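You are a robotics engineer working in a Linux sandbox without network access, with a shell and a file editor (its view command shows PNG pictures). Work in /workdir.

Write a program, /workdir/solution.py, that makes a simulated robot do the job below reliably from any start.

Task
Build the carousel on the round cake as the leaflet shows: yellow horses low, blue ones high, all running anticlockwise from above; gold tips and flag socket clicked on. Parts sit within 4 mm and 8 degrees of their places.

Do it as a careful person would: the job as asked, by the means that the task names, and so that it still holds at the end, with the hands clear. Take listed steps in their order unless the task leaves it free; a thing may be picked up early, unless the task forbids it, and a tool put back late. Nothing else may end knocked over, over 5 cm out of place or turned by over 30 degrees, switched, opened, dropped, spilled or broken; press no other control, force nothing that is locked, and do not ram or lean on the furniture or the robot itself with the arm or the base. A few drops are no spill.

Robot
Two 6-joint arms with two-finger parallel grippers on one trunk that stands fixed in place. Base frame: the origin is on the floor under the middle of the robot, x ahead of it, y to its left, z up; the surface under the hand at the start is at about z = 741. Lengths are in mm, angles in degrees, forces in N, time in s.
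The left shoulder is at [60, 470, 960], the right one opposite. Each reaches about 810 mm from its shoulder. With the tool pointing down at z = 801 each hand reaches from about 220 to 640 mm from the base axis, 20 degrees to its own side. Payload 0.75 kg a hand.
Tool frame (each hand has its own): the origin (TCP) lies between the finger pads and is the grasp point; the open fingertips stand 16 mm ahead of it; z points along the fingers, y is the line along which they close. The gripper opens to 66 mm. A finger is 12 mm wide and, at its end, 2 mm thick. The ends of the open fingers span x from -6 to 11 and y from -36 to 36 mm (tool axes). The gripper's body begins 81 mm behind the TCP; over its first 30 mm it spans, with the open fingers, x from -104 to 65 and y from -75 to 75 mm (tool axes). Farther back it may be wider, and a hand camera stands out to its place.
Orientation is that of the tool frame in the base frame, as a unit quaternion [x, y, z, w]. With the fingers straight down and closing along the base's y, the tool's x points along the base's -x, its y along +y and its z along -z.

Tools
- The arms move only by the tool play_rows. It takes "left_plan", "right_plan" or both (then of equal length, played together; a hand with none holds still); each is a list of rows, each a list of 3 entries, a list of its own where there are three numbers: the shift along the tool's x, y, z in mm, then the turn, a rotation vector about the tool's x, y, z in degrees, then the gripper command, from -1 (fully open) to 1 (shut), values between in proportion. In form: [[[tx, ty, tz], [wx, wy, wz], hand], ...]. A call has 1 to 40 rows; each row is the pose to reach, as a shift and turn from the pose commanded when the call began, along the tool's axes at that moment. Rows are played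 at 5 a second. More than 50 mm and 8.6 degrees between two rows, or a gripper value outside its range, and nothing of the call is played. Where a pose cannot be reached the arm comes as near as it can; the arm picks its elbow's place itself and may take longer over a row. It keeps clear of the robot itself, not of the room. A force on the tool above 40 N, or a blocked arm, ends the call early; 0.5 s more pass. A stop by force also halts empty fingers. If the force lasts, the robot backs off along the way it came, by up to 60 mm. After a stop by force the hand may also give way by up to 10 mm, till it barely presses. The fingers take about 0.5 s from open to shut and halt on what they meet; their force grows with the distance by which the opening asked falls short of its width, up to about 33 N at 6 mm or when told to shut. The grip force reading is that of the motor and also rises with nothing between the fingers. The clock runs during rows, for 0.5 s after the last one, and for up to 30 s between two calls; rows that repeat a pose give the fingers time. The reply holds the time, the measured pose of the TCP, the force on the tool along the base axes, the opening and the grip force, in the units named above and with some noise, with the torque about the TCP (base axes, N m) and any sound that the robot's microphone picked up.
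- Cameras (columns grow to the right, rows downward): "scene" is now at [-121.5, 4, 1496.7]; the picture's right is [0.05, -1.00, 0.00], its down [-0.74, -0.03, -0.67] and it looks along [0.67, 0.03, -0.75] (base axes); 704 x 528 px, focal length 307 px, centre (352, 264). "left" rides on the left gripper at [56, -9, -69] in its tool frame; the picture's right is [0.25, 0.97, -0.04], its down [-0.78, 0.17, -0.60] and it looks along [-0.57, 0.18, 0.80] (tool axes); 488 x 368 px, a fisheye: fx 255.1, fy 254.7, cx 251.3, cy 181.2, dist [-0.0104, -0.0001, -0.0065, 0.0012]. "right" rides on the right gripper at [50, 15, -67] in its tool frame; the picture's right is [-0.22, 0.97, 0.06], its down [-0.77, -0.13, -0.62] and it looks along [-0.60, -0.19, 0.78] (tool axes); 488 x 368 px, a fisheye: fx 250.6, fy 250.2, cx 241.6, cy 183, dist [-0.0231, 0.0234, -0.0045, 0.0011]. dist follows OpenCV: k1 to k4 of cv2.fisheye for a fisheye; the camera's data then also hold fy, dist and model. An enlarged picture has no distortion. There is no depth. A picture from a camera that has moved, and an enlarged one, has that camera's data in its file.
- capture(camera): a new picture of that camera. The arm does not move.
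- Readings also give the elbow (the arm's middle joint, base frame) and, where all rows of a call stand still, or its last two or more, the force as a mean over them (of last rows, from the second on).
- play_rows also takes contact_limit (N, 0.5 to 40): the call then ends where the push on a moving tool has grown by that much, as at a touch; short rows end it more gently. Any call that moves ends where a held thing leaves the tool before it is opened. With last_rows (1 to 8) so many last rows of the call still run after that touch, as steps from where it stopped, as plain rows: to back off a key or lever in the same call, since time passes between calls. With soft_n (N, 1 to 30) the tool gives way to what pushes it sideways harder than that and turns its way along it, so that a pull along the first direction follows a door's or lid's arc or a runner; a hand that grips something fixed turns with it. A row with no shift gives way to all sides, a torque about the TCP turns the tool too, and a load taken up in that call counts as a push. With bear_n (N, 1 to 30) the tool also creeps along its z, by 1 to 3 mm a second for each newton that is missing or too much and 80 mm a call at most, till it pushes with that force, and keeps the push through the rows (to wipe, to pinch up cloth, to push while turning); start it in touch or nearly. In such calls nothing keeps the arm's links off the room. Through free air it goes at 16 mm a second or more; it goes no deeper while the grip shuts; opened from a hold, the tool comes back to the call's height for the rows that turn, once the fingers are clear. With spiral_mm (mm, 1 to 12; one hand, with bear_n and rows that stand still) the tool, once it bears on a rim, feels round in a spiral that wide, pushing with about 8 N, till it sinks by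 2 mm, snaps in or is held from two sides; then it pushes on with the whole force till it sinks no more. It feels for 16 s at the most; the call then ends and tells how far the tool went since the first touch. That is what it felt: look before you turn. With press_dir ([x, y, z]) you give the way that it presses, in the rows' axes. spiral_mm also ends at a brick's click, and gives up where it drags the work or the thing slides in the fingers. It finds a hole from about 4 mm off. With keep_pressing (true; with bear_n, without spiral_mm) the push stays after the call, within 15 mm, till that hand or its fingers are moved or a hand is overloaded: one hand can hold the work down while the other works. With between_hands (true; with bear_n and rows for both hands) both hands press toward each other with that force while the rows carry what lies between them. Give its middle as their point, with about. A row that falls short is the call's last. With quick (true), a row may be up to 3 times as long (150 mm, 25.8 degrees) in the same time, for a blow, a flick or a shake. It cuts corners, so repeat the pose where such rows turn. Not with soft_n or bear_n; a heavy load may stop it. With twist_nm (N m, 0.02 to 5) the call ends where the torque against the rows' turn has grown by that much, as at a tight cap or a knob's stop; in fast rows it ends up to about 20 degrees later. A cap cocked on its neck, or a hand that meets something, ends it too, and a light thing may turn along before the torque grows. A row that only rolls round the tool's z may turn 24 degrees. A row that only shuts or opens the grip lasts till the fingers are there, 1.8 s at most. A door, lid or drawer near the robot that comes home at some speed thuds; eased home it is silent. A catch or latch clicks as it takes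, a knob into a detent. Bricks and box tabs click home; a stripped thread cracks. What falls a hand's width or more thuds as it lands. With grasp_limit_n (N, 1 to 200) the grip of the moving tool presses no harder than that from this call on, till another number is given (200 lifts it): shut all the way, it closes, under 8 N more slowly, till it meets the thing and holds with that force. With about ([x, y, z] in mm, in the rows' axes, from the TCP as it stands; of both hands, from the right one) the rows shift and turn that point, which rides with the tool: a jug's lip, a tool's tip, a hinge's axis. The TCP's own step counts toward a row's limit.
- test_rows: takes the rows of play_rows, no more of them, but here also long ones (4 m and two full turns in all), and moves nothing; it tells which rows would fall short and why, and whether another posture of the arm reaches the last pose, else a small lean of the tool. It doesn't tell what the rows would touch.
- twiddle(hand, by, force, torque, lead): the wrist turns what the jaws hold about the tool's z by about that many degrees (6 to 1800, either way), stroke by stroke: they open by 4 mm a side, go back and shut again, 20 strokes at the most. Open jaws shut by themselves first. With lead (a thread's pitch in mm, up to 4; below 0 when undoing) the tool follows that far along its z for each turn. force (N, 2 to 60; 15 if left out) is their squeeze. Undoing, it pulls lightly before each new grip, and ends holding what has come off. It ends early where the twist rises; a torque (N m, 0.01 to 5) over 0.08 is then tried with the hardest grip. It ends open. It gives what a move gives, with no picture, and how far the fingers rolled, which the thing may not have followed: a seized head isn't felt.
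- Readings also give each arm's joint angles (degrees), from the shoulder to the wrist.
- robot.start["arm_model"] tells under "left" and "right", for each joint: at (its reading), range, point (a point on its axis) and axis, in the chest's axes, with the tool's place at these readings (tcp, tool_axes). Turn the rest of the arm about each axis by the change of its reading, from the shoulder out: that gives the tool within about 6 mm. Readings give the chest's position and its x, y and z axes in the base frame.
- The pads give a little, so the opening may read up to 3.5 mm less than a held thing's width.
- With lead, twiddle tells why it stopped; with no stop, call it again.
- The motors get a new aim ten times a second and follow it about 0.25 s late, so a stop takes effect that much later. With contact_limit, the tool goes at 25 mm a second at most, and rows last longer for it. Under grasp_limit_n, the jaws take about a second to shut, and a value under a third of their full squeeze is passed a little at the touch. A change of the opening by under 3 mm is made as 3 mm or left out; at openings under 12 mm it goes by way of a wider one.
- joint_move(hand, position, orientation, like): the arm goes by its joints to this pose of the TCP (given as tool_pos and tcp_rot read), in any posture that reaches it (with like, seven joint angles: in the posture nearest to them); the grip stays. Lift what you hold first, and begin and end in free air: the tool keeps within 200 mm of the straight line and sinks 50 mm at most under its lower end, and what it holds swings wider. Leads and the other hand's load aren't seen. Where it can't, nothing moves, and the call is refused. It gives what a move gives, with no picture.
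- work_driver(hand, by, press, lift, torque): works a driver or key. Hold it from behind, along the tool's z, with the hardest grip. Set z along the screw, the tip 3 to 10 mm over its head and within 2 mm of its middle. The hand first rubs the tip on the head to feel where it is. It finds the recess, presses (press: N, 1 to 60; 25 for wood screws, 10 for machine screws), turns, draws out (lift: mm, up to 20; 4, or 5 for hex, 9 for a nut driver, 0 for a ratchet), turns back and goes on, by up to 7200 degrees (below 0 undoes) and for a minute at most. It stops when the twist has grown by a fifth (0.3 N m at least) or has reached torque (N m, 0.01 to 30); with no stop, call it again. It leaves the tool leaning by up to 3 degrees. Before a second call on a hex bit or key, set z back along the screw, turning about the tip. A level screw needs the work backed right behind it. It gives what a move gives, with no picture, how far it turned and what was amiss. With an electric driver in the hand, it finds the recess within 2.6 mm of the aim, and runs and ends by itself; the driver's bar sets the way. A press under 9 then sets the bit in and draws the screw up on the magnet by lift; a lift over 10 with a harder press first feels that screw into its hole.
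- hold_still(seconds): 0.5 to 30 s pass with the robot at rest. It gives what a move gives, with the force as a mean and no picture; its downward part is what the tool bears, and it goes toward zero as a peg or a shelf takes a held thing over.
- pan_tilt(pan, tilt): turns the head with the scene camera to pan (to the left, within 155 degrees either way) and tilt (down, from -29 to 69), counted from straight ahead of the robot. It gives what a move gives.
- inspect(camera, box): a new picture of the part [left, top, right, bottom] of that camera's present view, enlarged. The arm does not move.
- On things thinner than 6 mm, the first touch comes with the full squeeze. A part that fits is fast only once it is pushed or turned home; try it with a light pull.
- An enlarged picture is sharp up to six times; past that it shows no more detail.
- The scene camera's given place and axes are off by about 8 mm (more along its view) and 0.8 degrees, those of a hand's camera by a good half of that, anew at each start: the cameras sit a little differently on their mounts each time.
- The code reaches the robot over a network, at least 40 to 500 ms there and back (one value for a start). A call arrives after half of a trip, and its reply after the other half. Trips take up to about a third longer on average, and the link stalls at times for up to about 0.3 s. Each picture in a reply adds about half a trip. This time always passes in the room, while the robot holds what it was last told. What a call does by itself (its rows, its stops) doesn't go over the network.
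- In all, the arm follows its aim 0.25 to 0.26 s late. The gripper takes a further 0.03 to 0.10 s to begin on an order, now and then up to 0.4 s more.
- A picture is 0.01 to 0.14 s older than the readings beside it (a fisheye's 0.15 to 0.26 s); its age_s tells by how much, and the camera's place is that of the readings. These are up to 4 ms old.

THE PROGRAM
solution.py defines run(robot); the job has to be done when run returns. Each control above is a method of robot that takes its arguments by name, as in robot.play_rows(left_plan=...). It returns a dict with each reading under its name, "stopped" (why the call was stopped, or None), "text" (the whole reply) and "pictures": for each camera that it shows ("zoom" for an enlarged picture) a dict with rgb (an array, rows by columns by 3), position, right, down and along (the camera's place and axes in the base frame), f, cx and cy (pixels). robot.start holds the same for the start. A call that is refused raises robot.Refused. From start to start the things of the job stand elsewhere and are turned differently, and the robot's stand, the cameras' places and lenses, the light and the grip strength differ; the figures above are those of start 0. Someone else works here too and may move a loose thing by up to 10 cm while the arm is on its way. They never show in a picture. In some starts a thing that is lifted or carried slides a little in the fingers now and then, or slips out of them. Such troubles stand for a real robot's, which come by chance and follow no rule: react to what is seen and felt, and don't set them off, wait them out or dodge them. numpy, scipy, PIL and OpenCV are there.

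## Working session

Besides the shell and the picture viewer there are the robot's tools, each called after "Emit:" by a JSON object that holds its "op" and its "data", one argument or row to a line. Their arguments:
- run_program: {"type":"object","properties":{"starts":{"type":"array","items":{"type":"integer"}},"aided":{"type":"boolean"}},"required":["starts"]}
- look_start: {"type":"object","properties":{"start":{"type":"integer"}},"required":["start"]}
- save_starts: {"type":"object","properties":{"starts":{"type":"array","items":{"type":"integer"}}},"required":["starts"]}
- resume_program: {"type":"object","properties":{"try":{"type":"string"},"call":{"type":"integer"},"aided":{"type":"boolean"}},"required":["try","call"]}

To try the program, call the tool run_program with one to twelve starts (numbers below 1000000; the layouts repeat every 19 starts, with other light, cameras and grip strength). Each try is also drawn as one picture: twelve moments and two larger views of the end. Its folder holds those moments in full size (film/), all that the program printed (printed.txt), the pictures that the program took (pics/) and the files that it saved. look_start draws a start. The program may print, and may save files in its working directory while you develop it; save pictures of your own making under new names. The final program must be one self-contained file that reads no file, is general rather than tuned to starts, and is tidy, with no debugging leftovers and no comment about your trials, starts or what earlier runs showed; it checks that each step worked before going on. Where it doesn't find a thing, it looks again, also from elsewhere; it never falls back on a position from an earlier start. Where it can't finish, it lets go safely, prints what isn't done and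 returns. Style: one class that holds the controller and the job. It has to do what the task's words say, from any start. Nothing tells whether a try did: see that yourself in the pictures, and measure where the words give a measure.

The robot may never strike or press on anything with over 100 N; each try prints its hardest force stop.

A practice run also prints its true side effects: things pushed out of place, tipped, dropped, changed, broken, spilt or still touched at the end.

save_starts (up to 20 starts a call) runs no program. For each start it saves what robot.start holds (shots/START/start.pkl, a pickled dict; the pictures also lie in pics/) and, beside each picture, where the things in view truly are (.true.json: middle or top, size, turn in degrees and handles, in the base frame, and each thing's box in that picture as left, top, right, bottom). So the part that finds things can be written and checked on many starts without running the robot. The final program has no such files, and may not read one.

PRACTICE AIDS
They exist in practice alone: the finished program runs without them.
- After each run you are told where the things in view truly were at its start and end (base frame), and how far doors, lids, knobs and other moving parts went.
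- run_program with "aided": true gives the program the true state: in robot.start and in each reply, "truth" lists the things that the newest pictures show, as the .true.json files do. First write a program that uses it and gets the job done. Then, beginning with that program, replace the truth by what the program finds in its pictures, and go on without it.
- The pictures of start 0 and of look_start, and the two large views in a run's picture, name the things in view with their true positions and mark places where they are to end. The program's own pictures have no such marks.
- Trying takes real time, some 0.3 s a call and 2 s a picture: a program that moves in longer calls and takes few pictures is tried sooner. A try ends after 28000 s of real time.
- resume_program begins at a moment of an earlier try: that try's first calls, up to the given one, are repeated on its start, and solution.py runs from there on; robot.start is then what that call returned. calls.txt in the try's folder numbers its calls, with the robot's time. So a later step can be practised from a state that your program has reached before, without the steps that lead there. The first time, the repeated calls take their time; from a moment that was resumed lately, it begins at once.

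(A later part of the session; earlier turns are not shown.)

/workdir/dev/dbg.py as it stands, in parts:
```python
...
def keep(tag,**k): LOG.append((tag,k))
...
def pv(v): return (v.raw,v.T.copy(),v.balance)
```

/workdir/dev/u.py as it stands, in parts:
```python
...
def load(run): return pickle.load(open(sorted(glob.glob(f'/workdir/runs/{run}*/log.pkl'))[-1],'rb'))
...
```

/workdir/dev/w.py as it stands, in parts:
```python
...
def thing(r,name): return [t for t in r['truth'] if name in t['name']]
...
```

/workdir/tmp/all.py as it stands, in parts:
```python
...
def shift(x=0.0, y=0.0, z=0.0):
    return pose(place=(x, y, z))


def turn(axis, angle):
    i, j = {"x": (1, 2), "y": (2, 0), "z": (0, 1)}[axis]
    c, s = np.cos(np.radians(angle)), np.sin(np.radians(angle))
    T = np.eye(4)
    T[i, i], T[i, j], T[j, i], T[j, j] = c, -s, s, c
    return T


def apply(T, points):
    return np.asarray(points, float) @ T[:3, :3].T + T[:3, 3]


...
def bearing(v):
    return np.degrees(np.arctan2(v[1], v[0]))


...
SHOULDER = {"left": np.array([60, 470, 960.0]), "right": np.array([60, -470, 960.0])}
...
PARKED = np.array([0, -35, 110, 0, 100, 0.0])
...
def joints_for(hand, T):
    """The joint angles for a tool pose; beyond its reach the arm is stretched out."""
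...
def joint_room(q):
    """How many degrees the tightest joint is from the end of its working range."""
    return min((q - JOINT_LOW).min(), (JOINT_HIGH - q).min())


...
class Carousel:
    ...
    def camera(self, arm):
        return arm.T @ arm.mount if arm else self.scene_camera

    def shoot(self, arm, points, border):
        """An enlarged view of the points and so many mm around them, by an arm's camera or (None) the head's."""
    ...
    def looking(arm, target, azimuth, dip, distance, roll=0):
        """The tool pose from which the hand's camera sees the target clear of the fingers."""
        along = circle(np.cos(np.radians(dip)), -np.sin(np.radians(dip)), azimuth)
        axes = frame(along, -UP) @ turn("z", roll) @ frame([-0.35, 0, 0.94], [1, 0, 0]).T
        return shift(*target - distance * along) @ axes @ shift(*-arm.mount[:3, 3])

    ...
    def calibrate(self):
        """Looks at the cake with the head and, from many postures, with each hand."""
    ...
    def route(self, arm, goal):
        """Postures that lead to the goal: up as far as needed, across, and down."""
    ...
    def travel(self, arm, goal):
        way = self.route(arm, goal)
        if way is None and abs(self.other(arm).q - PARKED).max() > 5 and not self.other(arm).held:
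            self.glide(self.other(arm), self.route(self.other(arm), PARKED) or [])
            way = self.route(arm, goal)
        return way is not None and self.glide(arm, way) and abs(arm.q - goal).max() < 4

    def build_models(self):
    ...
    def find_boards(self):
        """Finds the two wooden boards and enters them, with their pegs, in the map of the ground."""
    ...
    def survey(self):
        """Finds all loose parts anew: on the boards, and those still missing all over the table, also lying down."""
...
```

```bash
cd /workdir && cat src/m_ctl.py src/n_travel.py src/o_survey.py src/z_run.py
```

```text
class Carousel:
    """The controller of both arms, and the job."""

    def __init__(self, robot):
        self.robot = robot
        self.arms = [Record(hand=hand, flaws=np.zeros(len(FLAW_SPREAD)), trim=np.zeros(6), friction=0.9 * FRICTION,
                            grip=-1.0, held=None, grasp=None) for hand in HANDS]
        self.lenses = dict(robot.start["pictures"])
        self.balance = dict.fromkeys(self.lenses, 1.0)
        self.scale = 1.02
        self.take_readings(robot.start)
        for arm in self.arms:
            arm.mount = inv(arm.T) @ camera_pose(self.lenses[arm.hand])

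    # ------------------------------------------------------------ moving

    def take_readings(self, reply):
        """Notes where the arms are; the joint angles are sharpened with the reading of the tool's pose."""
        self.reply = reply
        weights = np.repeat([1 / 0.3, 1 / 0.07], 3)
        for arm in self.arms:
            q = np.delete(reply[f"{arm.hand}_joint angles"], 2) * JOINT_SIGN[arm.hand]
            T = pose(Rotation.from_quat(reply[f"{arm.hand}_tcp_rot"]).as_matrix(), reply[f"{arm.hand}_tool_pos"])
            J = jacobian(arm.hand, q) * weights[:, None]
            arm.q = q + np.linalg.solve(J.T @ J + np.eye(6) / 0.035 ** 2, J.T @ (weights * difference(T, tool_pose(arm.hand, q))))
            arm.T = true_pose(arm.hand, arm.q, arm.flaws)
            arm.opening = reply[f"{arm.hand}_grip_width"]
            if arm.held:
                arm.held.T = arm.T @ arm.grasp

    @staticmethod
    def reading_for(arm, T):
        """The joint readings at which the tool truly has the pose T."""
        q = joints_for(arm.hand, T) - arm.flaws[:6]
        for _ in range(3):
            J = jacobian(arm.hand, q)
            q = q + np.linalg.solve(J.T @ J + 0.002 * np.eye(6), J.T @ difference(T, true_pose(arm.hand, q, arm.flaws)))
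        return q

    def play(self, arm, commands, **options):
        """Plays joint commands as rows."""
        for first in range(0, len(commands), 40):
            batch = commands[first:first + 40]
            back = inv(tool_pose(arm.hand, arm.command))
            steps = [difference(back @ tool_pose(arm.hand, q), np.eye(4)) for q in batch]
            rows = [[step[:3].tolist(), step[3:].tolist(), arm.grip] for step in steps]
            self.take_readings(self.robot.play_rows(**{f"{arm.hand}_plan": rows}, **options))
            arm.command = batch[-1]
            if self.reply["stopped"]:
                arm.command = arm.q - sag(arm.hand, arm.q)
                return False
        return True

    @staticmethod
    def command_for(arm, q, direction):
        """The command that brings the joints to q against their sag and their friction."""
        return q - sag(arm.hand, q) + arm.trim + arm.friction * direction

    def glide(self, arm, postures, pace=1.0):
        """Runs through the postures without stopping."""
        commands, q = [arm.command], arm.q
        for goal in postures:
            last, command = commands[-1], self.command_for(arm, goal, np.clip((goal - q) / 0.1, -1, 1))
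            lengths = [abs(jacobian(arm.hand, c) @ (command - last)).reshape(2, 3) for c in np.linspace(last, command, 5)]
            count = int((norm(lengths, axis=2) / [36, 6.5]).max() / pace) + 1
            commands.extend(np.linspace(last, command, count + 1)[1:])
            q = goal
        return self.play(arm, commands[1:] + commands[-1:])

    def step(self, arm, T, learn=True):
        """One short move to the pose T. What is left over teaches the controller the joints' sag and friction."""
        q = self.reading_for(arm, T)
        direction = np.clip((q - arm.q) / [0.05, 0.08, 0.14, 0.14, 0.14, 0.2], -1, 1)
        command = self.command_for(arm, q, direction)
        done = self.play(arm, [(arm.command + command) / 2, command, command])
        if done and learn:
            short = np.clip(q - arm.q, -0.5, 0.5)
            arm.trim = np.clip(arm.trim + 0.2 * short, -0.6, 0.6)
            arm.friction = np.clip(arm.friction + 0.08 * short * direction, 0.5 * FRICTION, 1.5 * FRICTION)
        return done

    def park(self, arm):
        T = tool_pose(arm.hand, PARKED)
        self.take_readings(self.robot.joint_move(
            hand=arm.hand, position=T[:3, 3].tolist(), orientation=Rotation.from_matrix(T[:3, :3]).as_quat().tolist(),
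            like=np.insert(PARKED * JOINT_SIGN[arm.hand], 2, 0).tolist()))
        arm.command = PARKED

    def open_to(self, arm, opening, **options):
        arm.grip = float(np.clip(1 - opening / 33, -1, 1))
        self.play(arm, [arm.command] * 4, **options)

    # ------------------------------------------------------------ cameras

    def camera(self, arm):
        return arm.T @ arm.mount if arm else self.scene_camera

    def shoot(self, arm, points, border):
        """An enlarged view of the points and so many mm around them, by an arm's camera or (None) the head's."""
        name, T = arm.hand if arm else "scene", self.camera(arm)
        lens = self.lenses[name]
        X = apply(inv(T), np.reshape(points, (-1, 3)))
        off_axis = np.arctan2(norm(X[:, :2], axis=1), X[:, 2])
        X, off_axis = X[off_axis < 1], off_axis[off_axis < 1]
        if len(X) == 0:
            return None
        pixels = [lens["cx"], lens["cy"]] + lens["f"] * unit(X[:, :2]) * (off_axis if arm else np.tan(off_axis))[:, None]
        pad = lens["f"] * border / norm(X, axis=1, keepdims=True)
        size, aspect = np.array(lens["rgb"].shape[1::-1]), np.array([1, 1] if arm else [4 / 3, 1])
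        low, high = np.clip([(pixels - pad).min(0), (pixels + pad).max(0)], 0, size)
        half = aspect * np.clip(((high - low) / aspect).max(), size[0] / aspect[0] / 6, size[1] - 2) / 2
        middle = np.clip((low + high) / 2, half + 0.5, size - half - 0.5)
        picture = self.robot.inspect(camera=name, box=np.r_[middle - half, middle + half].tolist())["pictures"]["zoom"]
        return make_view(picture, T, self.balance[name])

    @staticmethod
    def looking(arm, target, azimuth, dip, distance, roll=0):
        """The tool pose from which the hand's camera sees the target clear of the fingers."""
        along = circle(np.cos(np.radians(dip)), -np.sin(np.radians(dip)), azimuth)
        axes = frame(along, -UP) @ turn("z", roll) @ frame([-0.35, 0, 0.94], [1, 0, 0]).T
        return shift(*target - distance * along) @ axes @ shift(*-arm.mount[:3, 3])

    # ------------------------------------------------------------ calibration

    def search_cake(self):
        """Tries the greenest spots on the table until one shows the cake's holes."""
        wide = make_view(self.robot.capture(camera="scene")["pictures"]["scene"], self.scene_camera)
        places = patch(330, 6) + [520, 0, 812]
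        green = -band_mean(sample(wide.tones[..., 0], project(wide, places)), -6, 95, 6)
        peaks = green == ndimage.maximum_filter(green, 21)
        for place in places[peaks][np.argsort(-green[peaks])][:4]:
            for border in (150, 190):
                sight = sight_cake(self.shoot(None, place - 10 * UP, border), shift(*place), self.scale)
                if sight:
                    return sight
        return None

    def set_balance(self, name, sight):
        """White balance from the mint of the cake's top."""
        top = apply(sight.cake, circle(np.array([[30], [45], [78]]), 0.0, np.arange(0, 360, 6)))
        tones = np.median(sample(sight.view.tones, project(sight.view, top)), (0, 1))
        self.balance[name] = self.balance[name] * np.exp([-0.26 - tones[0], 0, -0.02 - tones[1]])

    def find_fingers(self, arm):
        """Fits the camera's place on the hand to the outline of the fingers."""
        given, pairs = arm.mount, []
        for opening in (40, 12, 66):
            self.open_to(arm, opening)
            view = self.shoot(arm, apply(arm.T, [(2, -opening / 2, 8), (2, opening / 2, 8)]), 16 if pairs else 24)
            view.T = arm.mount
            pairs.append((view, Record(T=np.eye(4), pieces=finger_shape(arm.opening))))
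            free = freedom([view for view, _ in pairs], arm.mount, 4 if len(pairs) == 1 else 1, 0.15)
            traces, _ = fit_outlines(pairs, [free], [])
            arm.mount = view.T
        if np.mean([trace.quality for trace in traces]) > 0.6:
            return True
        arm.mount = given
        return False

    def solve_calibration(self, sights):
        """Finds the cake's pose and size, the head camera's pose and the arms' flaws that explain all sights."""
        count = len(FLAW_SPREAD)
        spread = np.r_[50, 50, 50, 10, 0.025, 6, 6, 6, 0.6, 0.6, 0.6, FLAW_SPREAD, FLAW_SPREAD]
        rough = shift(*sights[0].cake[:3, 3]) @ turn("z", bearing(sights[0].cake[:, 0]))

        def unpack(x):
            x = x * spread
            return (nudged(rough, np.r_[x[:3], 0, 0, x[3]]), 1.02 + x[4], nudged(sights[0].view.T, x[5:11]),
                    dict(zip(HANDS, x[11:].reshape(2, count))))

        def misfit(sight, state, play=0):
            cake, scale, head, flaws = state
            arm = sight.arm
            T = true_pose(arm.hand, sight.q + play, flaws[arm.hand]) @ arm.mount if arm else head
            return (project(sight.view, apply(cake, sight.points * scale), T) - sight.pixels).ravel()

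        def misfits(x):
            state = unpack(x)
            return np.concatenate([W @ misfit(sight, state) for W, sight in zip(whiteners, sights)] + [x])

        first, whiteners = unpack(np.zeros(len(spread))), []
        for sight in sights:
            J = np.array([misfit(sight, first, play) - misfit(sight, first) for play in np.diag(JOINT_PLAY)])
            whiteners.append(inv(np.linalg.cholesky(J.T @ J + 0.13 ** 2 * np.eye(J.shape[1]))))
        self.cake.T, self.scale, self.scene_camera, flaws = unpack(
            least_squares(misfits, np.zeros(len(spread)), loss="soft_l1", f_scale=3, ftol=1e-4).x)
        for arm in self.arms:
            arm.flaws = flaws[arm.hand]
        self.take_readings(self.reply)

    def calibrate(self):
        """Looks at the cake with the head and, from many postures, with each hand."""
        for arm in self.arms:
            self.park(arm)
        for pan, tilt in ((0, 50), (6, 46), (-6, 54)):
            self.robot.pan_tilt(pan=pan, tilt=tilt)
            self.scene_camera = camera_pose(self.robot.capture(camera="scene")["pictures"]["scene"])
            sights = [self.search_cake()]
            if sights[0]:
                break
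        else:
            raise RuntimeError("the cake was not found")
        sights[0].arm = None
        self.set_balance("scene", sights[0])
        self.cake = Record(T=shift(*sights[0].cake[:3, 3]) @ turn("z", bearing(sights[0].cake[:, 0])))
        middle = self.cake.T[:3, 3]
        for arm, side in zip(self.arms, (-1, 1)):
            fingers_found, before = False, len(sights)
            for swing, dip, distance, roll in CALIBRATION_VIEWS:
                T = self.looking(arm, middle, bearing(middle - SHOULDER[arm.hand]) + side * swing, dip, distance, side * roll)
                q = joints_for(arm.hand, T)
                if joint_room(q) < 0:
                    continue
                self.glide(arm, [q])
                fingers_found = fingers_found or self.find_fingers(arm)
                sight = sight_cake(self.shoot(arm, middle - 20 * UP, 145), self.cake.T, self.scale)
                if sight:
                    sight.arm, sight.q = arm, arm.q
                    sights.append(sight)
            if not fingers_found or len(sights) < before + 4:
                raise RuntimeError(f"the {arm.hand} camera could not be calibrated")
            self.set_balance(arm.hand, sights[before])
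            self.glide(arm, [PARKED])
        self.solve_calibration(sights)

    # ------------------------------------------------------------ travelling

    def hand_body(self, arm):
        return Record(T=arm.T, pieces=finger_shape(arm.opening) + arm.palm)

    def finger_points(self, opening):
        one = self.finger_skin + [0, opening / 2, 0]
        return np.r_[one, one * [1, -1, 1]]

    def other(self, arm):
        return self.arms[arm is self.arms[0]]

    def space(self, without=()):
        """The maps of free space, leaving out what is held and the given parts."""
        left_out = [*without, *(arm.held for arm in self.arms)]
        return with_margins(height_map([p for p in [self.cake, *self.parts] if not any(p is x for x in left_out)], self.ground))

    def arm_points(self, arm, q):
        _, elbow, wrist, _ = links(arm.hand, q)
        return np.r_[apply(true_pose(arm.hand, q, arm.flaws), np.r_[arm.palm_skin[::12], self.finger_points(66)[::12]]),
                     np.linspace(elbow[:3, 3], wrist[:3, 3], 10)]

    def arms_apart(self, arm, q, other_q):
        return cdist(self.arm_points(arm, q), self.arm_points(self.other(arm), other_q)).min() > 45

    def route(self, arm, goal):
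        """Postures that lead to the goal: up as far as needed, across, and down."""
        maps = self.space()
        points = np.r_[arm.palm_skin, self.finger_points(arm.opening)]
        if arm.held:
            points = np.r_[points, apply(arm.grasp, self.skins[arm.held.kind])]

        def room(q):
            return clearance(maps, apply(true_pose(arm.hand, q, arm.flaws), points))

        def ladder(q):
            rungs, T = [q], tool_pose(arm.hand, q)
            for height in range(20, 300, 20):
                rung = np.clip(joints_for(arm.hand, shift(z=height) @ T), np.minimum(JOINT_LOW, q), np.maximum(JOINT_HIGH, q))
                if abs(rung - rungs[-1]).max() > 30 or room(rung) < min(room(q), 6):
                    break
                rungs.append(rung)
            return rungs

        up, down = ladder(arm.q), ladder(goal)
        choices = sorted(product(range(len(up)), range(len(down))), key=sum)
        for margin, by_way_of in product((13.5, 9), ([], [PARKED])):
            for i, j in choices:
                corners = [up[i], *by_way_of, down[j]]
                way = np.concatenate([np.linspace(a, b, int(max(abs(b - a) / [1.2, 1.2, 1.5, 4, 4, 6])) + 2)
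                                      for a, b in zip(corners, corners[1:])])
                if (all(room(q) >= margin for q in [*corners, *way[::6], *way])
                        and all(self.arms_apart(arm, q, self.other(arm).q) for q in way[3::3])):
                    return up[1:i + 1] + by_way_of + down[j::-1]
        return None

    def travel(self, arm, goal):
        way = self.route(arm, goal)
        if way is None and abs(self.other(arm).q - PARKED).max() > 5 and not self.other(arm).held:
            self.glide(self.other(arm), self.route(self.other(arm), PARKED) or [])
            way = self.route(arm, goal)
        return way is not None and self.glide(arm, way) and abs(arm.q - goal).max() < 4

    def build_models(self):
        self.shapes = {kind: resized(pieces, self.scale) for kind, pieces in SHAPES.items()}
        self.skins = {kind: skin(pieces, 4) for kind, pieces in self.shapes.items()}
        self.finger_skin = skin(finger_shape(0)[1:], 5)
        for arm in self.arms:
            arm.palm = palm_shape(arm.mount)
            arm.palm_skin = skin(arm.palm, 8)
        self.cake.pieces = resized(CAKE_SHAPE, self.scale)
        self.table = self.cake.T[2, 3] - CAKE_HEIGHT * self.scale
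        self.parts = []
        self.ground = height_map([Record(T=np.eye(4), pieces=STAND_SHAPE)], self.table)

    # ------------------------------------------------------------ finding the loose parts

    def new_part(self, kind, T):
        return Record(kind=kind, pieces=self.shapes[kind], T=T, seated=False)

    def floor_at(self, place):
        return self.floor[tuple(cells_of(place))]

    def find_boards(self):
        """Finds the two wooden boards and enters them, with their pegs, in the map of the ground."""
        level = self.table + BOARD_HEIGHT * self.scale
        wide = make_view(self.robot.capture(camera="scene")["pictures"]["scene"], self.scene_camera, self.balance["scene"])
        self.boards, pegs = [], []
        for side, peg_places in zip((1, -1), BOARD_PEGS):
            places = patch(400, 4) + [470, self.cake.T[1, 3] + 320 * side, level]
            tones = sample(wide.tones, project(wide, places))
            wood = np.maximum(share_of("wood", tones), share_of("pink", tones))
            guesses = []
            for yaw in range(-48, 50, 3):
                beyond = (abs(apply(turn("z", -yaw), patch(210, 4))[..., :2]) - BOARD_SHAPE[0].points[:, :2].max(0) * self.scale).max(2)
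                response = cv2.filter2D(wood, -1, np.float32(beyond < 0) * 2 - (beyond < 20))[45:-45, 45:-45]
                guesses.append((response.max(), yaw, places[45:-45, 45:-45].reshape(-1, 3)[response.argmax()]))
            _, yaw, place = max(guesses, key=lambda guess: guess[0])
            board = Record(T=shift(*place) @ turn("z", yaw), pieces=resized(BOARD_SHAPE, self.scale))
            view = self.shoot(None, apply(board.T, board.pieces[0].points), 30)
            traces, _ = fit_outlines([(view, board)], [freedom([board], board.T, (8, 8, 0.1), (0, 0, 2.5))], [self.cake])
            if traces[0].quality < 0.4:
                raise RuntimeError("a board with parts was not found")
            self.boards.append(board)
            pegs += [Record(T=board.T @ shift(x * self.scale, y * self.scale), pieces=[lathe("wood", (3, 0), (3, height))])
                     for x, y, height in peg_places]
        self.floor = height_map(self.boards, self.table)
        self.ground = height_map(pegs + [Record(T=np.eye(4), pieces=STAND_SHAPE)], self.floor)

    def holes(self):
        """For every hole in the boards, the kind of part that it is for and the pose of its mouth."""
        return [(kind, board.T @ shift(x * self.scale, y * self.scale))
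                for board, holes in zip(self.boards, BOARD_HOLES) for kind, x, y in holes]

    def rests(self, kind, lying):
        """The ways in which a part may rest on a floor at height zero."""
        if lying:
            turns = [turn("z", yaw) @ turn("x", side) for yaw in range(0, 360, 4 if kind in ("pole", "column") else 12)
                     for side in ((90,) if is_round(kind) else (90, -90))]
        else:
            turns = [turn("z", yaw) for yaw in range(0, 1 if is_round(kind) else 360, 10)]
        return [shift(z=-apply(T, self.skins[kind])[:, 2].min()) @ T for T in turns]

    def turn_canopy(self, view, canopy):
        """Turns the canopy's model so that its four holes lie on the dark spots."""
        holes = apply(canopy.T, circle(POLE_CIRCLE, CANOPY_DISC, np.arange(360).reshape(4, 90)) * self.scale)
        brightness = np.median(sample(view.tones[..., 2], project(view, holes)), 0)
        canopy.T = canopy.T @ turn("z", wrapped(np.argmin(ndimage.uniform_filter1d(brightness, 7, mode="wrap")), 90))

    def spot_in_hole(self, view, kind, mouth, others):
        best = None
        for yaw in range(0, 1 if is_round(kind) else 360, 45):
            part = self.new_part(kind, mouth @ shift(z=-BOARD_HOLE_DEPTH * self.scale) @ turn("z", yaw))
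            free = freedom([part], mouth, (1.2, 1.2, 0.3), (2.5, 2.5, 0 if is_round(kind) else 15))
            part.quality = fit_outlines([(view, part)], [free], others)[0][0].quality
            if part.quality > (best.quality if best else 0.5):
                best = part
        return best

    def spot(self, view, kind, lying, others):
        """The best match of a kind of part among the blots of its colour that no known thing explains."""
        colour = next((piece.colour for piece in self.shapes[kind] if piece.colour in HUES), "pink")
        share = share_of(colour, view.tones).astype(np.float32)
        if HUES[colour][0] < -45:
            wood = np.minimum(cv2.medianBlur(np.uint8(share * 255), 101) / np.float32(255), 0.55)
            share = np.clip((share - wood) / (1 - wood), 0, 1)
        for other in others:
            share *= 1 - cv2.dilate(silhouette(view, other, lambda piece: other is not self.cake), np.ones((3, 3), np.uint8))
        _, _, stats, centres = cv2.connectedComponentsWithStats(np.uint8(cv2.blur(share, (5, 5)) > 0.4))
        middle = (self.skins[kind].min(0) + self.skins[kind].max(0)) / 2
        guesses = []
        for (*_, width, height, area), centre in sorted(zip(stats[1:], centres[1:]), key=lambda blot: -blot[0][4])[:8]:
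            if area < 40:
                break
            floor = self.floor_at(on_level(view, centre, self.boards[0].T[2, 3] + 10))
            options = []
            for rest in self.rests(kind, lying):
                offset = apply(rest, middle)
                part = self.new_part(kind, shift(*on_level(view, centre, floor + offset[2]) - offset) @ rest)
                part.likeness, moved = best_overlay(view, share, part, colour, int(max(width, height) / 2) + 4)
                part.T = shift(*on_level(view, centre + moved, floor + offset[2]) - offset) @ rest
                options.append(part)
            guesses.append(max(options, key=lambda option: option.likeness))
        for part in sorted(guesses, key=lambda guess: -guess.likeness)[:3]:
            if part.likeness < 0.55:
                break
            for _ in range(1 + (kind == "canopy")):
                if kind == "canopy":
                    self.turn_canopy(view, part)
                free = freedom([part], shift(*apply(part.T, middle)), (1.5, 1.5, 0.1), (0, 0, 5 * (lying or not is_round(kind)) + (kind == "canopy")))
                part.quality = fit_outlines([(view, part)], [free], others)[0][0].quality
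            if part.quality > 0.55:
                return part
        return None

    def survey(self):
        """Finds all loose parts anew: on the boards, and those still missing all over the table, also lying down."""
        self.parts = [part for part in self.parts if part.seated or any(part is arm.held for arm in self.arms)]

        def missing(kind):
            return KIT[kind] - sum(part.kind == kind for part in self.parts)

        def search(views, lying):
            for kind, view in product(KIT, views):
                while missing(kind) and (lying or kind not in ("pole", "column", "flag")) and not (lying and kind == "canopy"):
                    part = self.spot(view, kind, lying, [self.cake] + self.parts)
                    if part is None:
                        break
                    self.parts.append(part)

        views = [self.shoot(None, apply(board.T, np.r_[board.pieces[0].points, [(110, 0, 130)]]), 20) for board in self.boards]
        for kind, mouth in self.holes():
            part = missing(kind) and self.spot_in_hole(views[kind != "pole"], kind, mouth, self.parts)
            if part:
                self.parts.append(part)
        search(views, False)


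def run(robot):
    Carousel(robot).build()
```

```bash
cd /workdir && cat dev/w.py dev/dbg.py dev/x3.py dev/t9.py dev/mk.sh dev/t7.py
```

```text
import os; os.environ["OMP_NUM_THREADS"]=os.environ["OPENBLAS_NUM_THREADS"]="1"
import sys,glob,pickle,cv2,time
from PIL import Image
_s=''.join(open(f).read() for f in sorted(glob.glob('/workdir/src/[a-y]_*.py'))); open('/workdir/tmp/all.py','w').write(_s); exec(compile(_s,'/workdir/tmp/all.py','exec'))
if os.path.exists('/workdir/tmp/a.png') and not os.environ.get('KEEP'):
    try: os.remove('/workdir/tmp/a.png')
    except OSError: pass
np.set_printoptions(precision=2,suppress=True,linewidth=200)
def load(run): return pickle.load(open(sorted(glob.glob(f'/workdir/runs/{run}/log.pkl'))[-1],'rb'))
def old(s): return load(('009' if s<29 else '010')+f'_start{s}')
def pic(r): return list(r['pictures'].values())[0]
def thing(r,name): return [t for t in r['truth'] if name in t['name']]
def grid(ims,out='/workdir/tmp/a.png',cols=3,scale=1.0):
    ims=[Image.fromarray(np.uint8(np.clip(i,0,255))).convert('RGB') for i in ims]
    w=max(i.width for i in ims);h=max(i.height for i in ims)
    M=Image.new('RGB',(w*cols,h*((len(ims)+cols-1)//cols)))
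    for k,i in enumerate(ims): M.paste(i,((k%cols)*w,(k//cols)*h))
    if scale!=1: M=M.resize((int(M.width*scale),int(M.height*scale)),Image.LANCZOS)
    M.save(out)
def qread(r,h):
    q=np.delete(r[h+'_joint angles'],2)*JOINT_SIGN[h]
    T=pose(Rotation.from_quat(r[h+'_tcp_rot']).as_matrix(),r[h+'_tool_pos'])
    W=np.array([1/.3]*3+[1/.07]*3); J=jacobian(h,q)*W[:,None]
    return q+np.linalg.solve(J.T@J+np.eye(6)/.035**2,J.T@(W*difference(T,tool_pose(h,q))))
def draw(view,traces,k=1,gain=None):
    im=view.rgb*(gain or 150/np.percentile(view.rgb,80)); im=cv2.resize(np.uint8(np.clip(im,0,255)),None,fx=k,fy=k,interpolation=cv2.INTER_CUBIC)
    for t in traces:
        if t.view is not view or not len(t.points): continue
        px=project(view,apply(t.body.T,t.points))
        for p,w in zip(px,getattr(t,'weights',np.zeros(len(px)))): cv2.circle(im,tuple(np.int32(((p+.5)*k-.5)*8)),6,(0,255,0) if w>.5 else (255,0,0),-1,cv2.LINE_AA,3)
    return im
def sdist(view,T,pieces,px,Tc=None):
    ds=[]
    for p in pieces:
        c=project(view,apply(T,p.points),Tc); l=cv2.convexHull(c.astype(np.float32),returnPoints=False)[:,0]
        n=unit((c[np.roll(l,-1)]-c[l])[:,::-1]*[1,-1]); ds.append((px@n.T-np.sum(n*c[l],1)).max(1))
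    return np.min(ds,0)
def edge_px(t):
    px=project(t.view,apply(t.body.T,t.points)); return (px-misfit_of(t)[:,None]*t.normals)[t.weights>.5]
def plot(series,w=1400,h=170,tick=.5):
    im=np.full((h,w,3),255,np.uint8); lo=min(np.min(s) for s in series); hi=max(np.max(s) for s in series)+1e-6
    Y=lambda v:h-5-(np.array(v)-lo)/(hi-lo)*(h-10)
    for g in np.arange(np.ceil(lo/tick)*tick,hi,tick): im[int(Y(g))]=215; cv2.putText(im,f'{g:.1f}',(0,int(Y(g))),0,.35,(0,0,0))
    for s,c in zip(series,[(0,0,0),(0,0,255),(255,90,90),(0,160,0)]):
        P=np.int32(np.c_[np.linspace(30,w-5,len(s)),Y(s)]); cv2.polylines(im,[P],False,c,1,cv2.LINE_AA)
        for p in P: cv2.circle(im,tuple(p),2,c,-1)
    im[-1]=0; return im

# ======== development wrapper
import pickle, time, traceback
np.set_printoptions(precision=2,suppress=True,linewidth=200)
LOG=[]
def keep(tag,**k): LOG.append((tag,k))
def thing(r,name): return [t for t in r['truth'] if name in t['name']]
class Spy:
    def __init__(s,robot): s.r=robot; s.start=robot.start; s.Refused=robot.Refused; s.n=0; s.last=None
    def __getattr__(s,name):
        def f(**k):
            s.n+=1; r=getattr(s.r,name)(**k)
            if r.get('pictures'): s.last=r
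            if r.get('stopped'): print('  STOP',s.n,r['stopped'])
            return r
        return f
def run(robot):
    try: experiment(Carousel(Spy(robot)))
    except Exception: traceback.print_exc(file=__import__('sys').stdout)
    finally: pickle.dump(LOG,open('log.pkl','wb'))
_mv=make_view
def make_view(picture,T,balance=1.0):
    v=_mv(picture,T,balance); v.raw=dict(rgb=picture['rgb'],f=picture['f'],cx=picture['cx'],cy=picture['cy']); v.balance=balance; return v
def pv(v): return (v.raw,v.T.copy(),v.balance)
def experiment(c):
    c.calibrate(); c.build_models(); ck=thing(c.robot.start,'cake')[0]; keep('cal',scale=c.scale,true=ck['size'][0]/232,cake=c.cake.T,mount=[a.mount for a in c.arms]); print(c.scale,c.cake.T[:3,3])
    L,R=c.arms
    v=c.shoot(None,[420,-280,780],130); keep('scene',v=pv(v)); tr=c.robot.last['truth']+c.robot.start['truth']
    def get(n,i=0): return [t for t in tr if n in t['name']][i]
    for arm,t,b in [(R,get('column'),100),(R,get('tip'),16),(R,get('socket'),28),(R,get('flag'),32),(R,get('canopy'),85),(L,get('horse',1),40),(L,get('horse',2),40),(L,get('short',1),16),(L,get('tall',1),24),(L,get('carousel pole',3),78)]:
        P=np.array(t['centre'],float); az=bearing(P-SHOULDER[arm.hand]); n=0
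        for sw,dips in [(-60,(15,25,35)),(-25,(15,25,35,45)),(15,(50,60)),(60,(15,25,35))]:
            for dip,dist in product(dips,(130+b*.6,190+b*.6)):
                q=joints_for(arm.hand,c.looking(arm,P,az+sw,dip,dist))
                if joint_room(q)>0 and c.route(arm,q) is not None and c.travel(arm,q):
                    keep('part',t=t,v=pv(c.shoot(arm,P,b+4)),hand=arm.T,w=arm.opening); n+=1; print(t['name'],sw,dip,dist); break
        c.travel(arm,PARKED) if t['name'].endswith('canopy') else 0
    P=np.array([400,-60,1120.]); c.travel(L,joints_for('left',c.looking(L,P,-70,5,300)))
    for az,tilt,roll in [(20,60,0),(20,80,90),(70,85,0)]:
        T=shift(*P)@turn('z',az)@turn('y',180-tilt)@turn('z',roll)@shift(z=70); print(c.travel(R,joints_for('right',T)))
        keep('hand',v=pv(c.shoot(L,P,125)),hand=R.T,w=R.opening); keep('hand',v=pv(c.shoot(L,c.camera(R)[:3,3],55)),hand=R.T,w=R.opening)
from t4 import *
def offline(s):
    cake,sc,S,st=D[s]; L=old(s); T=truecam(s)
    class Rb:
        start=L[0][1]
        def capture(self,camera): return L[1][1]
    c=Carousel(Rb()); c.scene_camera=T; c.scale=sc; c.cake=Record(T=shift(z=-2)@cake); c.build_models()
    c.set_balance('scene',Record(view=make_view(pic(L[2][1]),T),cake=c.cake.T))
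    c.V={t:make_view(pic(r),T,c.balance['scene']) for t,r,k in L if t in 'LR'}
    c.shoot=lambda arm,p,b: c.V['L' if np.mean(np.reshape(p,(-1,3))[:,1])>0 else 'R']
    return c,st
if __name__=='__main__':
  ims=[]
  for s in eval(sys.argv[1]):
    c,st=offline(s); t0=time.time(); c.find_boards(); c.survey()
    o=[]
    for k in KIT:
        P=[p for p in c.parts if p.kind==k]; tt=[t for t in st['truth'] if k.split()[-1] in t['name'].split()[-1]]; e=[]
        for p in P:
            m=apply(p.T,(c.skins[k].min(0)+c.skins[k].max(0))/2); d=min([norm(m-t['centre']) for t in tt]) if tt and k!='tip' else 0
            e.append('%d/%d%s'%(getattr(p,'likeness',0)*100,p.quality*100,'!%.0f'%d if d>2.5 else ''))
        o.append(k[:4]+('?' if len(P)<KIT[k] else '')+' '+' '.join(e[-2:] if k=='pole' else e))
    print(s,'%.0fs'%(time.time()-t0),' '.join(o))
    for v in c.V.values(): ims.append(draw(v,[trace_outline(v,p,c.parts,[],False) for p in c.parts+c.boards]))
  if len(ims)<=6: grid(ims,cols=2 if len(ims)<5 else 3,scale=.9)
#!/bin/sh
cd /workdir; cat src/[a-y]_*.py dev/dbg.py dev/$1.py > solution.py; python -m py_compile solution.py
from w import *
from scipy.sparse import lil_matrix
R=pickle.load(open('../tmp/t3.pkl','rb'));N=44
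def F(p): return np.array([(p[0],p[1],p[2]),(p[3],p[4],p[2]),(p[5],p[1],p[2]),(p[5],p[4],p[2]),(p[6],p[7],-50),(p[8],p[7],-50),(p[9],p[10],-50),(-p[9],p[10],-50)])
p=np.array([7.5,0,16.5,7.5,2,-2.5,27,6,-27,24,22.]); p0=p.copy()
mk=lambda p,w:[Record(points=(F(p)+[0,w/2,0])*[1,s,1]) for s in(-1,1)]
sets=[]
for s in range(19,38,2):
    L=old(s); x,M=R[s]
    for h in HANDS:
        a=x[11:11+N] if h=='left' else x[11+N:]; T=nudged(M[h],a[6:12])
        sets.append((T,[(make_view(pic(r),T),k['rd'][h+'_grip_width']) for t,r,k in L if t=='finger' and k['h']==h]))
    for _,V in sets[-2:]:
        for v,w in V: v.tones=None
for it in range(5):
    E=[];Q=[]
    for T,V in sets:
        for v,w in V: v.T=T
        tr,C=fit_outlines([(v,Record(T=np.eye(4),pieces=[solid('dark',q.points) for q in mk(p,w)])) for v,w in V],[freedom([v for v,w in V],T,1.2,.15)],[],.2)
        E.append([edge_px(t)[::3] for t in tr]); Q+=[t.quality for t in tr]
    def f(x,parts=False):
        o=[np.concatenate([sdist(v,np.eye(4),mk(x[:11],w),e,nudged(T,x[11+6*i:17+6*i]))*700/v.f for (v,w),e in zip(V,E[i])]+[x[11+6*i:17+6*i]/([2]*3+[.3]*3)]) for i,(T,V) in enumerate(sets)]
        return o if parts else np.concatenate(o+[(x[:11]-p0)/4])
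    x=np.r_[p,np.concatenate([difference(V[0][0].T,T) for T,V in sets])]
    S=lil_matrix((len(f(x)),len(x))); S[:,:11]=1; k=0
    for i,o in enumerate(f(x,1)): S[k:k+len(o),11+6*i:17+6*i]=1; k+=len(o)
    from scipy.optimize._numdiff import approx_derivative
    so=least_squares(f,x,jac=lambda x:approx_derivative(f,x,method='2-point',abs_step=1e-3,sparsity=S).toarray(),loss='soft_l1',max_nfev=8); p=so.x[:11]; X=so.x[11:].reshape(-1,6)
    print(p,np.mean(Q).round(2),np.min(Q).round(2),so.fun.std().round(2),X.mean(0),X.std(0))
```

View /workdir/start0/pics/000_scene.png

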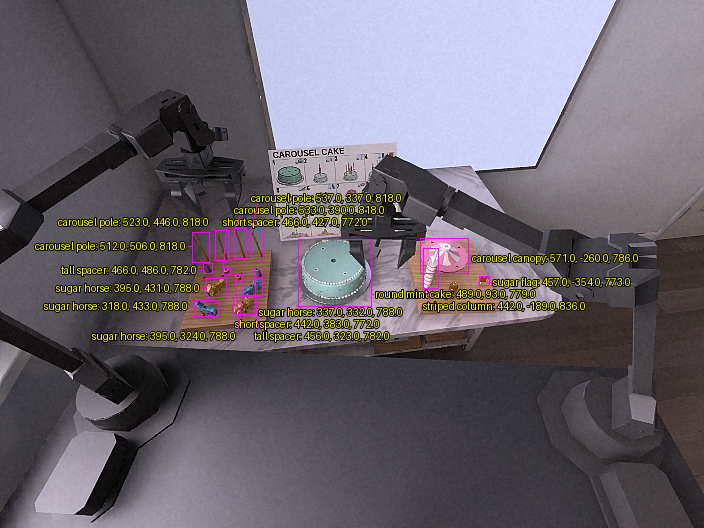

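```bash
cd /workdir; ls runs runs/007_start0 runs/013_start27 runs/009_start19; cat dev/t4.py dev/u.py; python - <<'E'
import json
d=json.load(open('/workdir/shots/0/pics/000_scene.true.json')) if __import__('os').path.exists('/workdir/shots/0/pics/000_scene.true.json') else None
print(d)
E
ls shots/0 shots/0/pics
```

```text
runs:
002_start0
003_start0
004_start0
005_start0
005_start1
006_start0
007_start0
008_start0
009_start19
009_start20
009_start21
009_start22
009_start23
009_start24
009_start25
009_start26
009_start27
009_start28
010_start29
010_start30
010_start31
010_start32
010_start33
010_start34
010_start35
010_start36
010_start37
011_start19
011_start20
012_start20
013_start27

runs/007_start0:
calls.txt
film
film.png
log.pkl
pics
printed.txt
solution.py

runs/009_start19:
calls.txt
film
film.png
log.pkl
pics
printed.txt
solution.py

runs/013_start27:
calls.txt
film
film.png
log.pkl
pics
printed.txt
solution.py
from w import *
D=pickle.load(open('../tmp/t1.pkl','rb'))
def truecam(s):
    cake,sc,S,st=D[s]; g=S[0][0]; ck=shift(z=-2)@cake
    f=lambda x:np.r_[(project(g.view,apply(ck@turn('z',x[6]),g.points*sc),nudged(g.view.T,x[:6]))-g.pixels).ravel()/.12,x[:3]/8,x[6]/.3]
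    return nudged(g.view.T,least_squares(f,np.zeros(7)).x[:6])
if __name__=='__main__':
  ims=[]
  for s in [19,20,23,26,29,31,36,37]:
    L=old(s); H=np.zeros((330,300,3),np.uint8)+40
    V=[make_view(pic(r),None) for t,r,k in L if t in('L','R')]
    vc=[make_view(pic(r),None) for t,r,k in L if t=='cake'][0]
    cast=np.median(np.r_[vc.tones[300:,:100].reshape(-1,3),vc.tones[300:,-100:].reshape(-1,3)],0); print(s,cast,np.median(vc.tones[180:300,280:420].reshape(-1,3),0)-cast)
    for v in V:
        t=v.tones.reshape(-1,3)-cast; g=norm(np.dstack(np.gradient(v.tones[...,:2],axis=(0,1))),axis=2).ravel()<.06
        u=np.clip(np.int32(100+t[g,0]*100),0,299); w=np.clip(np.int32(110-t[g,1]*100),0,329); c=v.rgb.reshape(-1,3)[g]
        H[w,u]=np.clip(c*1.2+20,0,255)
    H[110,::3]=255;H[::3,100]=255;H[210,::6]=255;H[::6,200]=255; H[160,::12]=255; H[::12,150]=255
    ims.append(H)
  grid(ims,cols=4,scale=1.4)
import sys,glob,cv2; sys.path.insert(0,'/workdir/dev')
from kin0 import *
from PIL import Image
def load(run): return pickle.load(open(sorted(glob.glob(f'/workdir/runs/{run}*/log.pkl'))[-1],'rb'))
def pic(r): return list(r['pictures'].values())[0]
def grid(ims,out='/workdir/tmp/a.png',cols=3,scale=1.0):
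    ims=[Image.fromarray(np.uint8(i)).convert('RGB') for i in ims]
    w=max(i.width for i in ims);h=max(i.height for i in ims)
    M=Image.new('RGB',(w*cols,h*((len(ims)+cols-1)//cols)))
    for k,i in enumerate(ims): M.paste(i,((k%cols)*w,(k//cols)*h))
    if scale!=1: M=M.resize((int(M.width*scale),int(M.height*scale)),Image.LANCZOS)
    M.save(out)
{'time_s': 0.0, 'things': [{'name': 'round mint cake', 'centre': [489.0, 93.0, 779.0], 'size': [232.0, 232.0, 77.0], 'yaw': 83.0, 'tilt': 0, 'foot_top_z': [741.0, 818.0], 'box': [298, 239, 371, 306]}, {'name': 'striped column', 'centre': [442.0, -189.0, 836.0], 'size': [27.0, 27.0, 180.0], 'yaw': 117.0, 'tilt': 0, 'foot_top_z': [746.0, 926.0], 'box': [423, 248, 438, 288]}, {'name': 'carousel pole', 'centre': [512.0, 506.0, 818.0], 'size': [6.0, 6.0, 143.0], 'yaw': -80.0, 'tilt': 2, 'foot_top_z': [746.0, 889.0], 'box': [192, 232, 209, 262]}, {'name': 'short spacer', 'centre': [466.0, 427.0, 772.0], 'size': [16.0, 16.0, 13.0], 'yaw': -29.0, 'tilt': 0, 'foot_top_z': [765.0, 779.0], 'box': [223, 268, 230, 274]}, {'name': 'sugar horse', 'centre': [395.0, 431.0, 788.0], 'size': [62.0, 12.0, 44.0], 'yaw': 153.0, 'tilt': 0, 'foot_top_z': [765.0, 810.0], 'box': [206, 278, 226, 297]}, {'name': 'carousel pole', 'centre': [523.0, 446.0, 818.0], 'size': [6.0, 6.0, 143.0], 'yaw': -80.0, 'tilt': 3, 'foot_top_z': [746.0, 889.0], 'box': [215, 230, 228, 260]}, {'name': 'tall spacer', 'centre': [466.0, 486.0, 782.0], 'size': [16.0, 16.0, 32.0], 'yaw': 106.0, 'tilt': 0, 'foot_top_z': [765.0, 798.0], 'box': [203, 263, 212, 273]}, {'name': 'sugar horse', 'centre': [318.0, 433.0, 788.0], 'size': [62.0, 12.0, 44.0], 'yaw': 75.0, 'tilt': 0, 'foot_top_z': [765.0, 810.0], 'box': [194, 300, 218, 316]}, {'name': 'carousel pole', 'centre': [533.0, 390.0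, 818.0], 'size': [6.0, 6.0, 143.0], 'yaw': -80.0, 'tilt': 3, 'foot_top_z': [746.0, 889.0], 'box': [234, 228, 246, 258]}, {'name': 'short spacer', 'centre': [442.0, 383.0, 772.0], 'size': [16.0, 16.0, 13.0], 'yaw': 142.0, 'tilt': 0, 'foot_top_z': [765.0, 779.0], 'box': [235, 274, 242, 281]}, {'name': 'sugar horse', 'centre': [337.0, 332.0, 788.0], 'size': [62.0, 12.0, 44.0], 'yaw': -50.0, 'tilt': 0, 'foot_top_z': [765.0, 810.0], 'box': [233, 295, 255, 314]}, {'name': 'carousel pole', 'centre': [537.0, 337.0, 818.0], 'size': [6.0, 6.0, 143.0], 'yaw': -80.0, 'tilt': 3, 'foot_top_z': [746.0, 889.0], 'box': [251, 229, 263, 257]}, {'name': 'tall spacer', 'centre': [456.0, 323.0, 782.0], 'size': [16.0, 16.0, 32.0], 'yaw': 118.0, 'tilt': 0, 'foot_top_z': [765.0, 798.0], 'box': [254, 267, 262, 278]}, {'name': 'sugar horse', 'centre': [395.0, 324.0, 788.0], 'size': [62.0, 12.0, 44.0], 'yaw': -50.0, 'tilt': 0, 'foot_top_z': [765.0, 810.0], 'box': [242, 279, 262, 296]}, {'name': 'carousel canopy', 'centre': [571.0, -260.0, 786.0], 'size': [152.0, 152.0, 42.0], 'yaw': 77.0, 'tilt': 0, 'foot_top_z': [765.0, 807.0], 'box': [420, 238, 468, 273]}, {'name': 'sugar flag', 'centre': [457.0, -354.0, 773.0], 'size': [22.0, 5.0, 53.0], 'yaw': -85.0, 'tilt': 3, 'foot_top_z': [746.0, 800.0], 'box': [479, 276, 489, 285]}]}
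shots/0:
pics
start.pkl

shots/0/pics:
000_left.json
000_left.png
000_left.true.json
000_right.json
000_right.png
000_right.true.json
000_scene.json
000_scene.png
000_scene.true.json
```

```bash
cd /workdir/dev && python t9.py '[25,33]'
```

```text
25 2s colu 0/76 cano 56/94 pole 0/87!3 0/87 flag 0/71!4 blue 75/93 63/80 yell 78/96 71/90 sock 61/67 tall 84/100 82/93 shor 67/93!50 67/83!60 tip? 76/98 75/100
33 3s colu 0/76 cano?  pole 0/86 0/86 flag 0/69!3 blue 70/86 62/80 yell 77/88 73/90 sock 61/61 tall 88/100 86/100 shor 73/72!61 70/74!85 tip? 75/99 73/100
```

View /workdir/tmp/a.png

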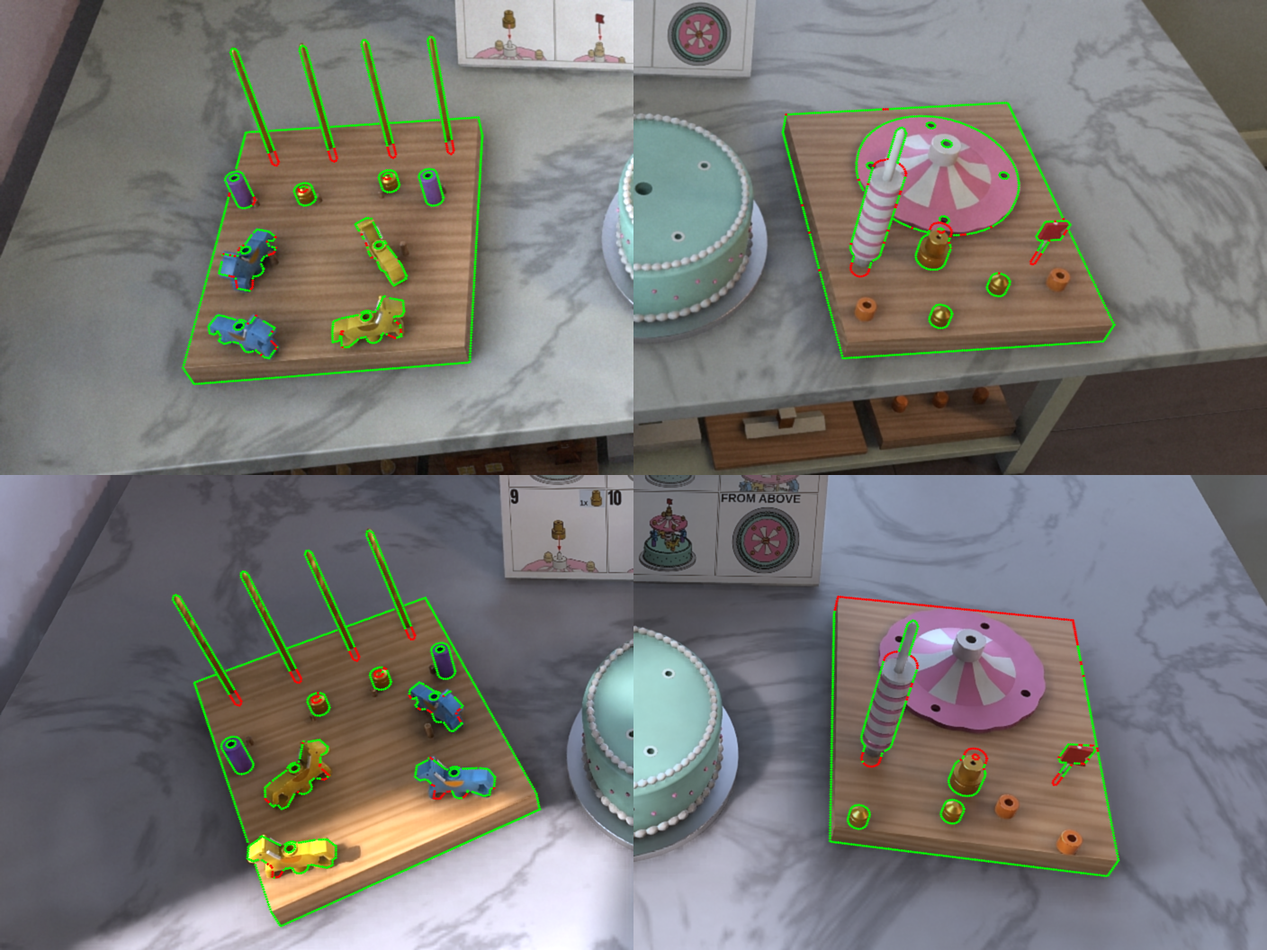

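```bash
cd /workdir && cat > dev/x3.py <<'E'
def experiment(c):
    c.calibrate(); c.build_models(); ck=thing(c.robot.start,'cake')[0]; keep('cal',scale=c.scale,true=ck['size'][0]/232,cake=c.cake.T,mount=[a.mount for a in c.arms],truth=c.robot.start['truth']); print(c.scale,ck['size'][0]/232,c.cake.T[:3,3])
    L,R=c.arms
    c.find_boards(); c.survey(); print([p.kind for p in c.parts])
    keep('parts',parts=[(p.kind,p.T) for p in c.parts],boards=[b.T for b in c.boards])
    for kind,b in [('column',100),('tip',16),('socket',28),('flag',32),('canopy',85),('blue horse',40),('yellow horse',40),('short spacer',16),('tall spacer',24),('pole',78)]:
        ps=[p for p in c.parts if p.kind==kind]
        if not ps: continue
        p=max(ps,key=lambda p:p.T[0,3]); P=apply(p.T,(c.skins[kind].min(0)+c.skins[kind].max(0))/2); arm=L if P[1]>c.cake.T[1,3] else R
        az=bearing(P-SHOULDER[arm.hand]); o=[]
        for sw,dips in [(-60,(15,25,35)),(-25,(15,25,35,45)),(15,(50,60)),(60,(15,25,35))]:
            for dip,dist in product(dips,(130+b*.6,190+b*.6)):
                q=joints_for(arm.hand,c.looking(arm,P,az+sw,dip,dist))
                if joint_room(q)>0 and c.route(arm,q) is not None and c.travel(arm,q):
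                    keep('part',kind=kind,T=p.T,v=pv(c.shoot(arm,P,b+6)),hand=arm.T,w=arm.opening,truth=c.robot.last['truth']); o.append((sw,dip,int(dist))); break
        print(kind,o,c.reply['t'])
        c.travel(arm,PARKED) if kind=='canopy' else 0
    P=np.array([400,-60,1120.]); c.travel(L,joints_for('left',c.looking(L,P,-70,5,300)))
    for az,tilt,roll in [(20,60,0),(20,80,90),(70,85,0)]:
        T=shift(*P)@turn('z',az)@turn('y',180-tilt)@turn('z',roll)@shift(z=70); print(c.travel(R,joints_for('right',T)))
        keep('hand',v=pv(c.shoot(L,P,125)),hand=R.T,w=R.opening); keep('hand',v=pv(c.shoot(L,c.camera(R)[:3,3],55)),hand=R.T,w=R.opening)
E
dev/mk.sh x3
```

```text
(no output)
```

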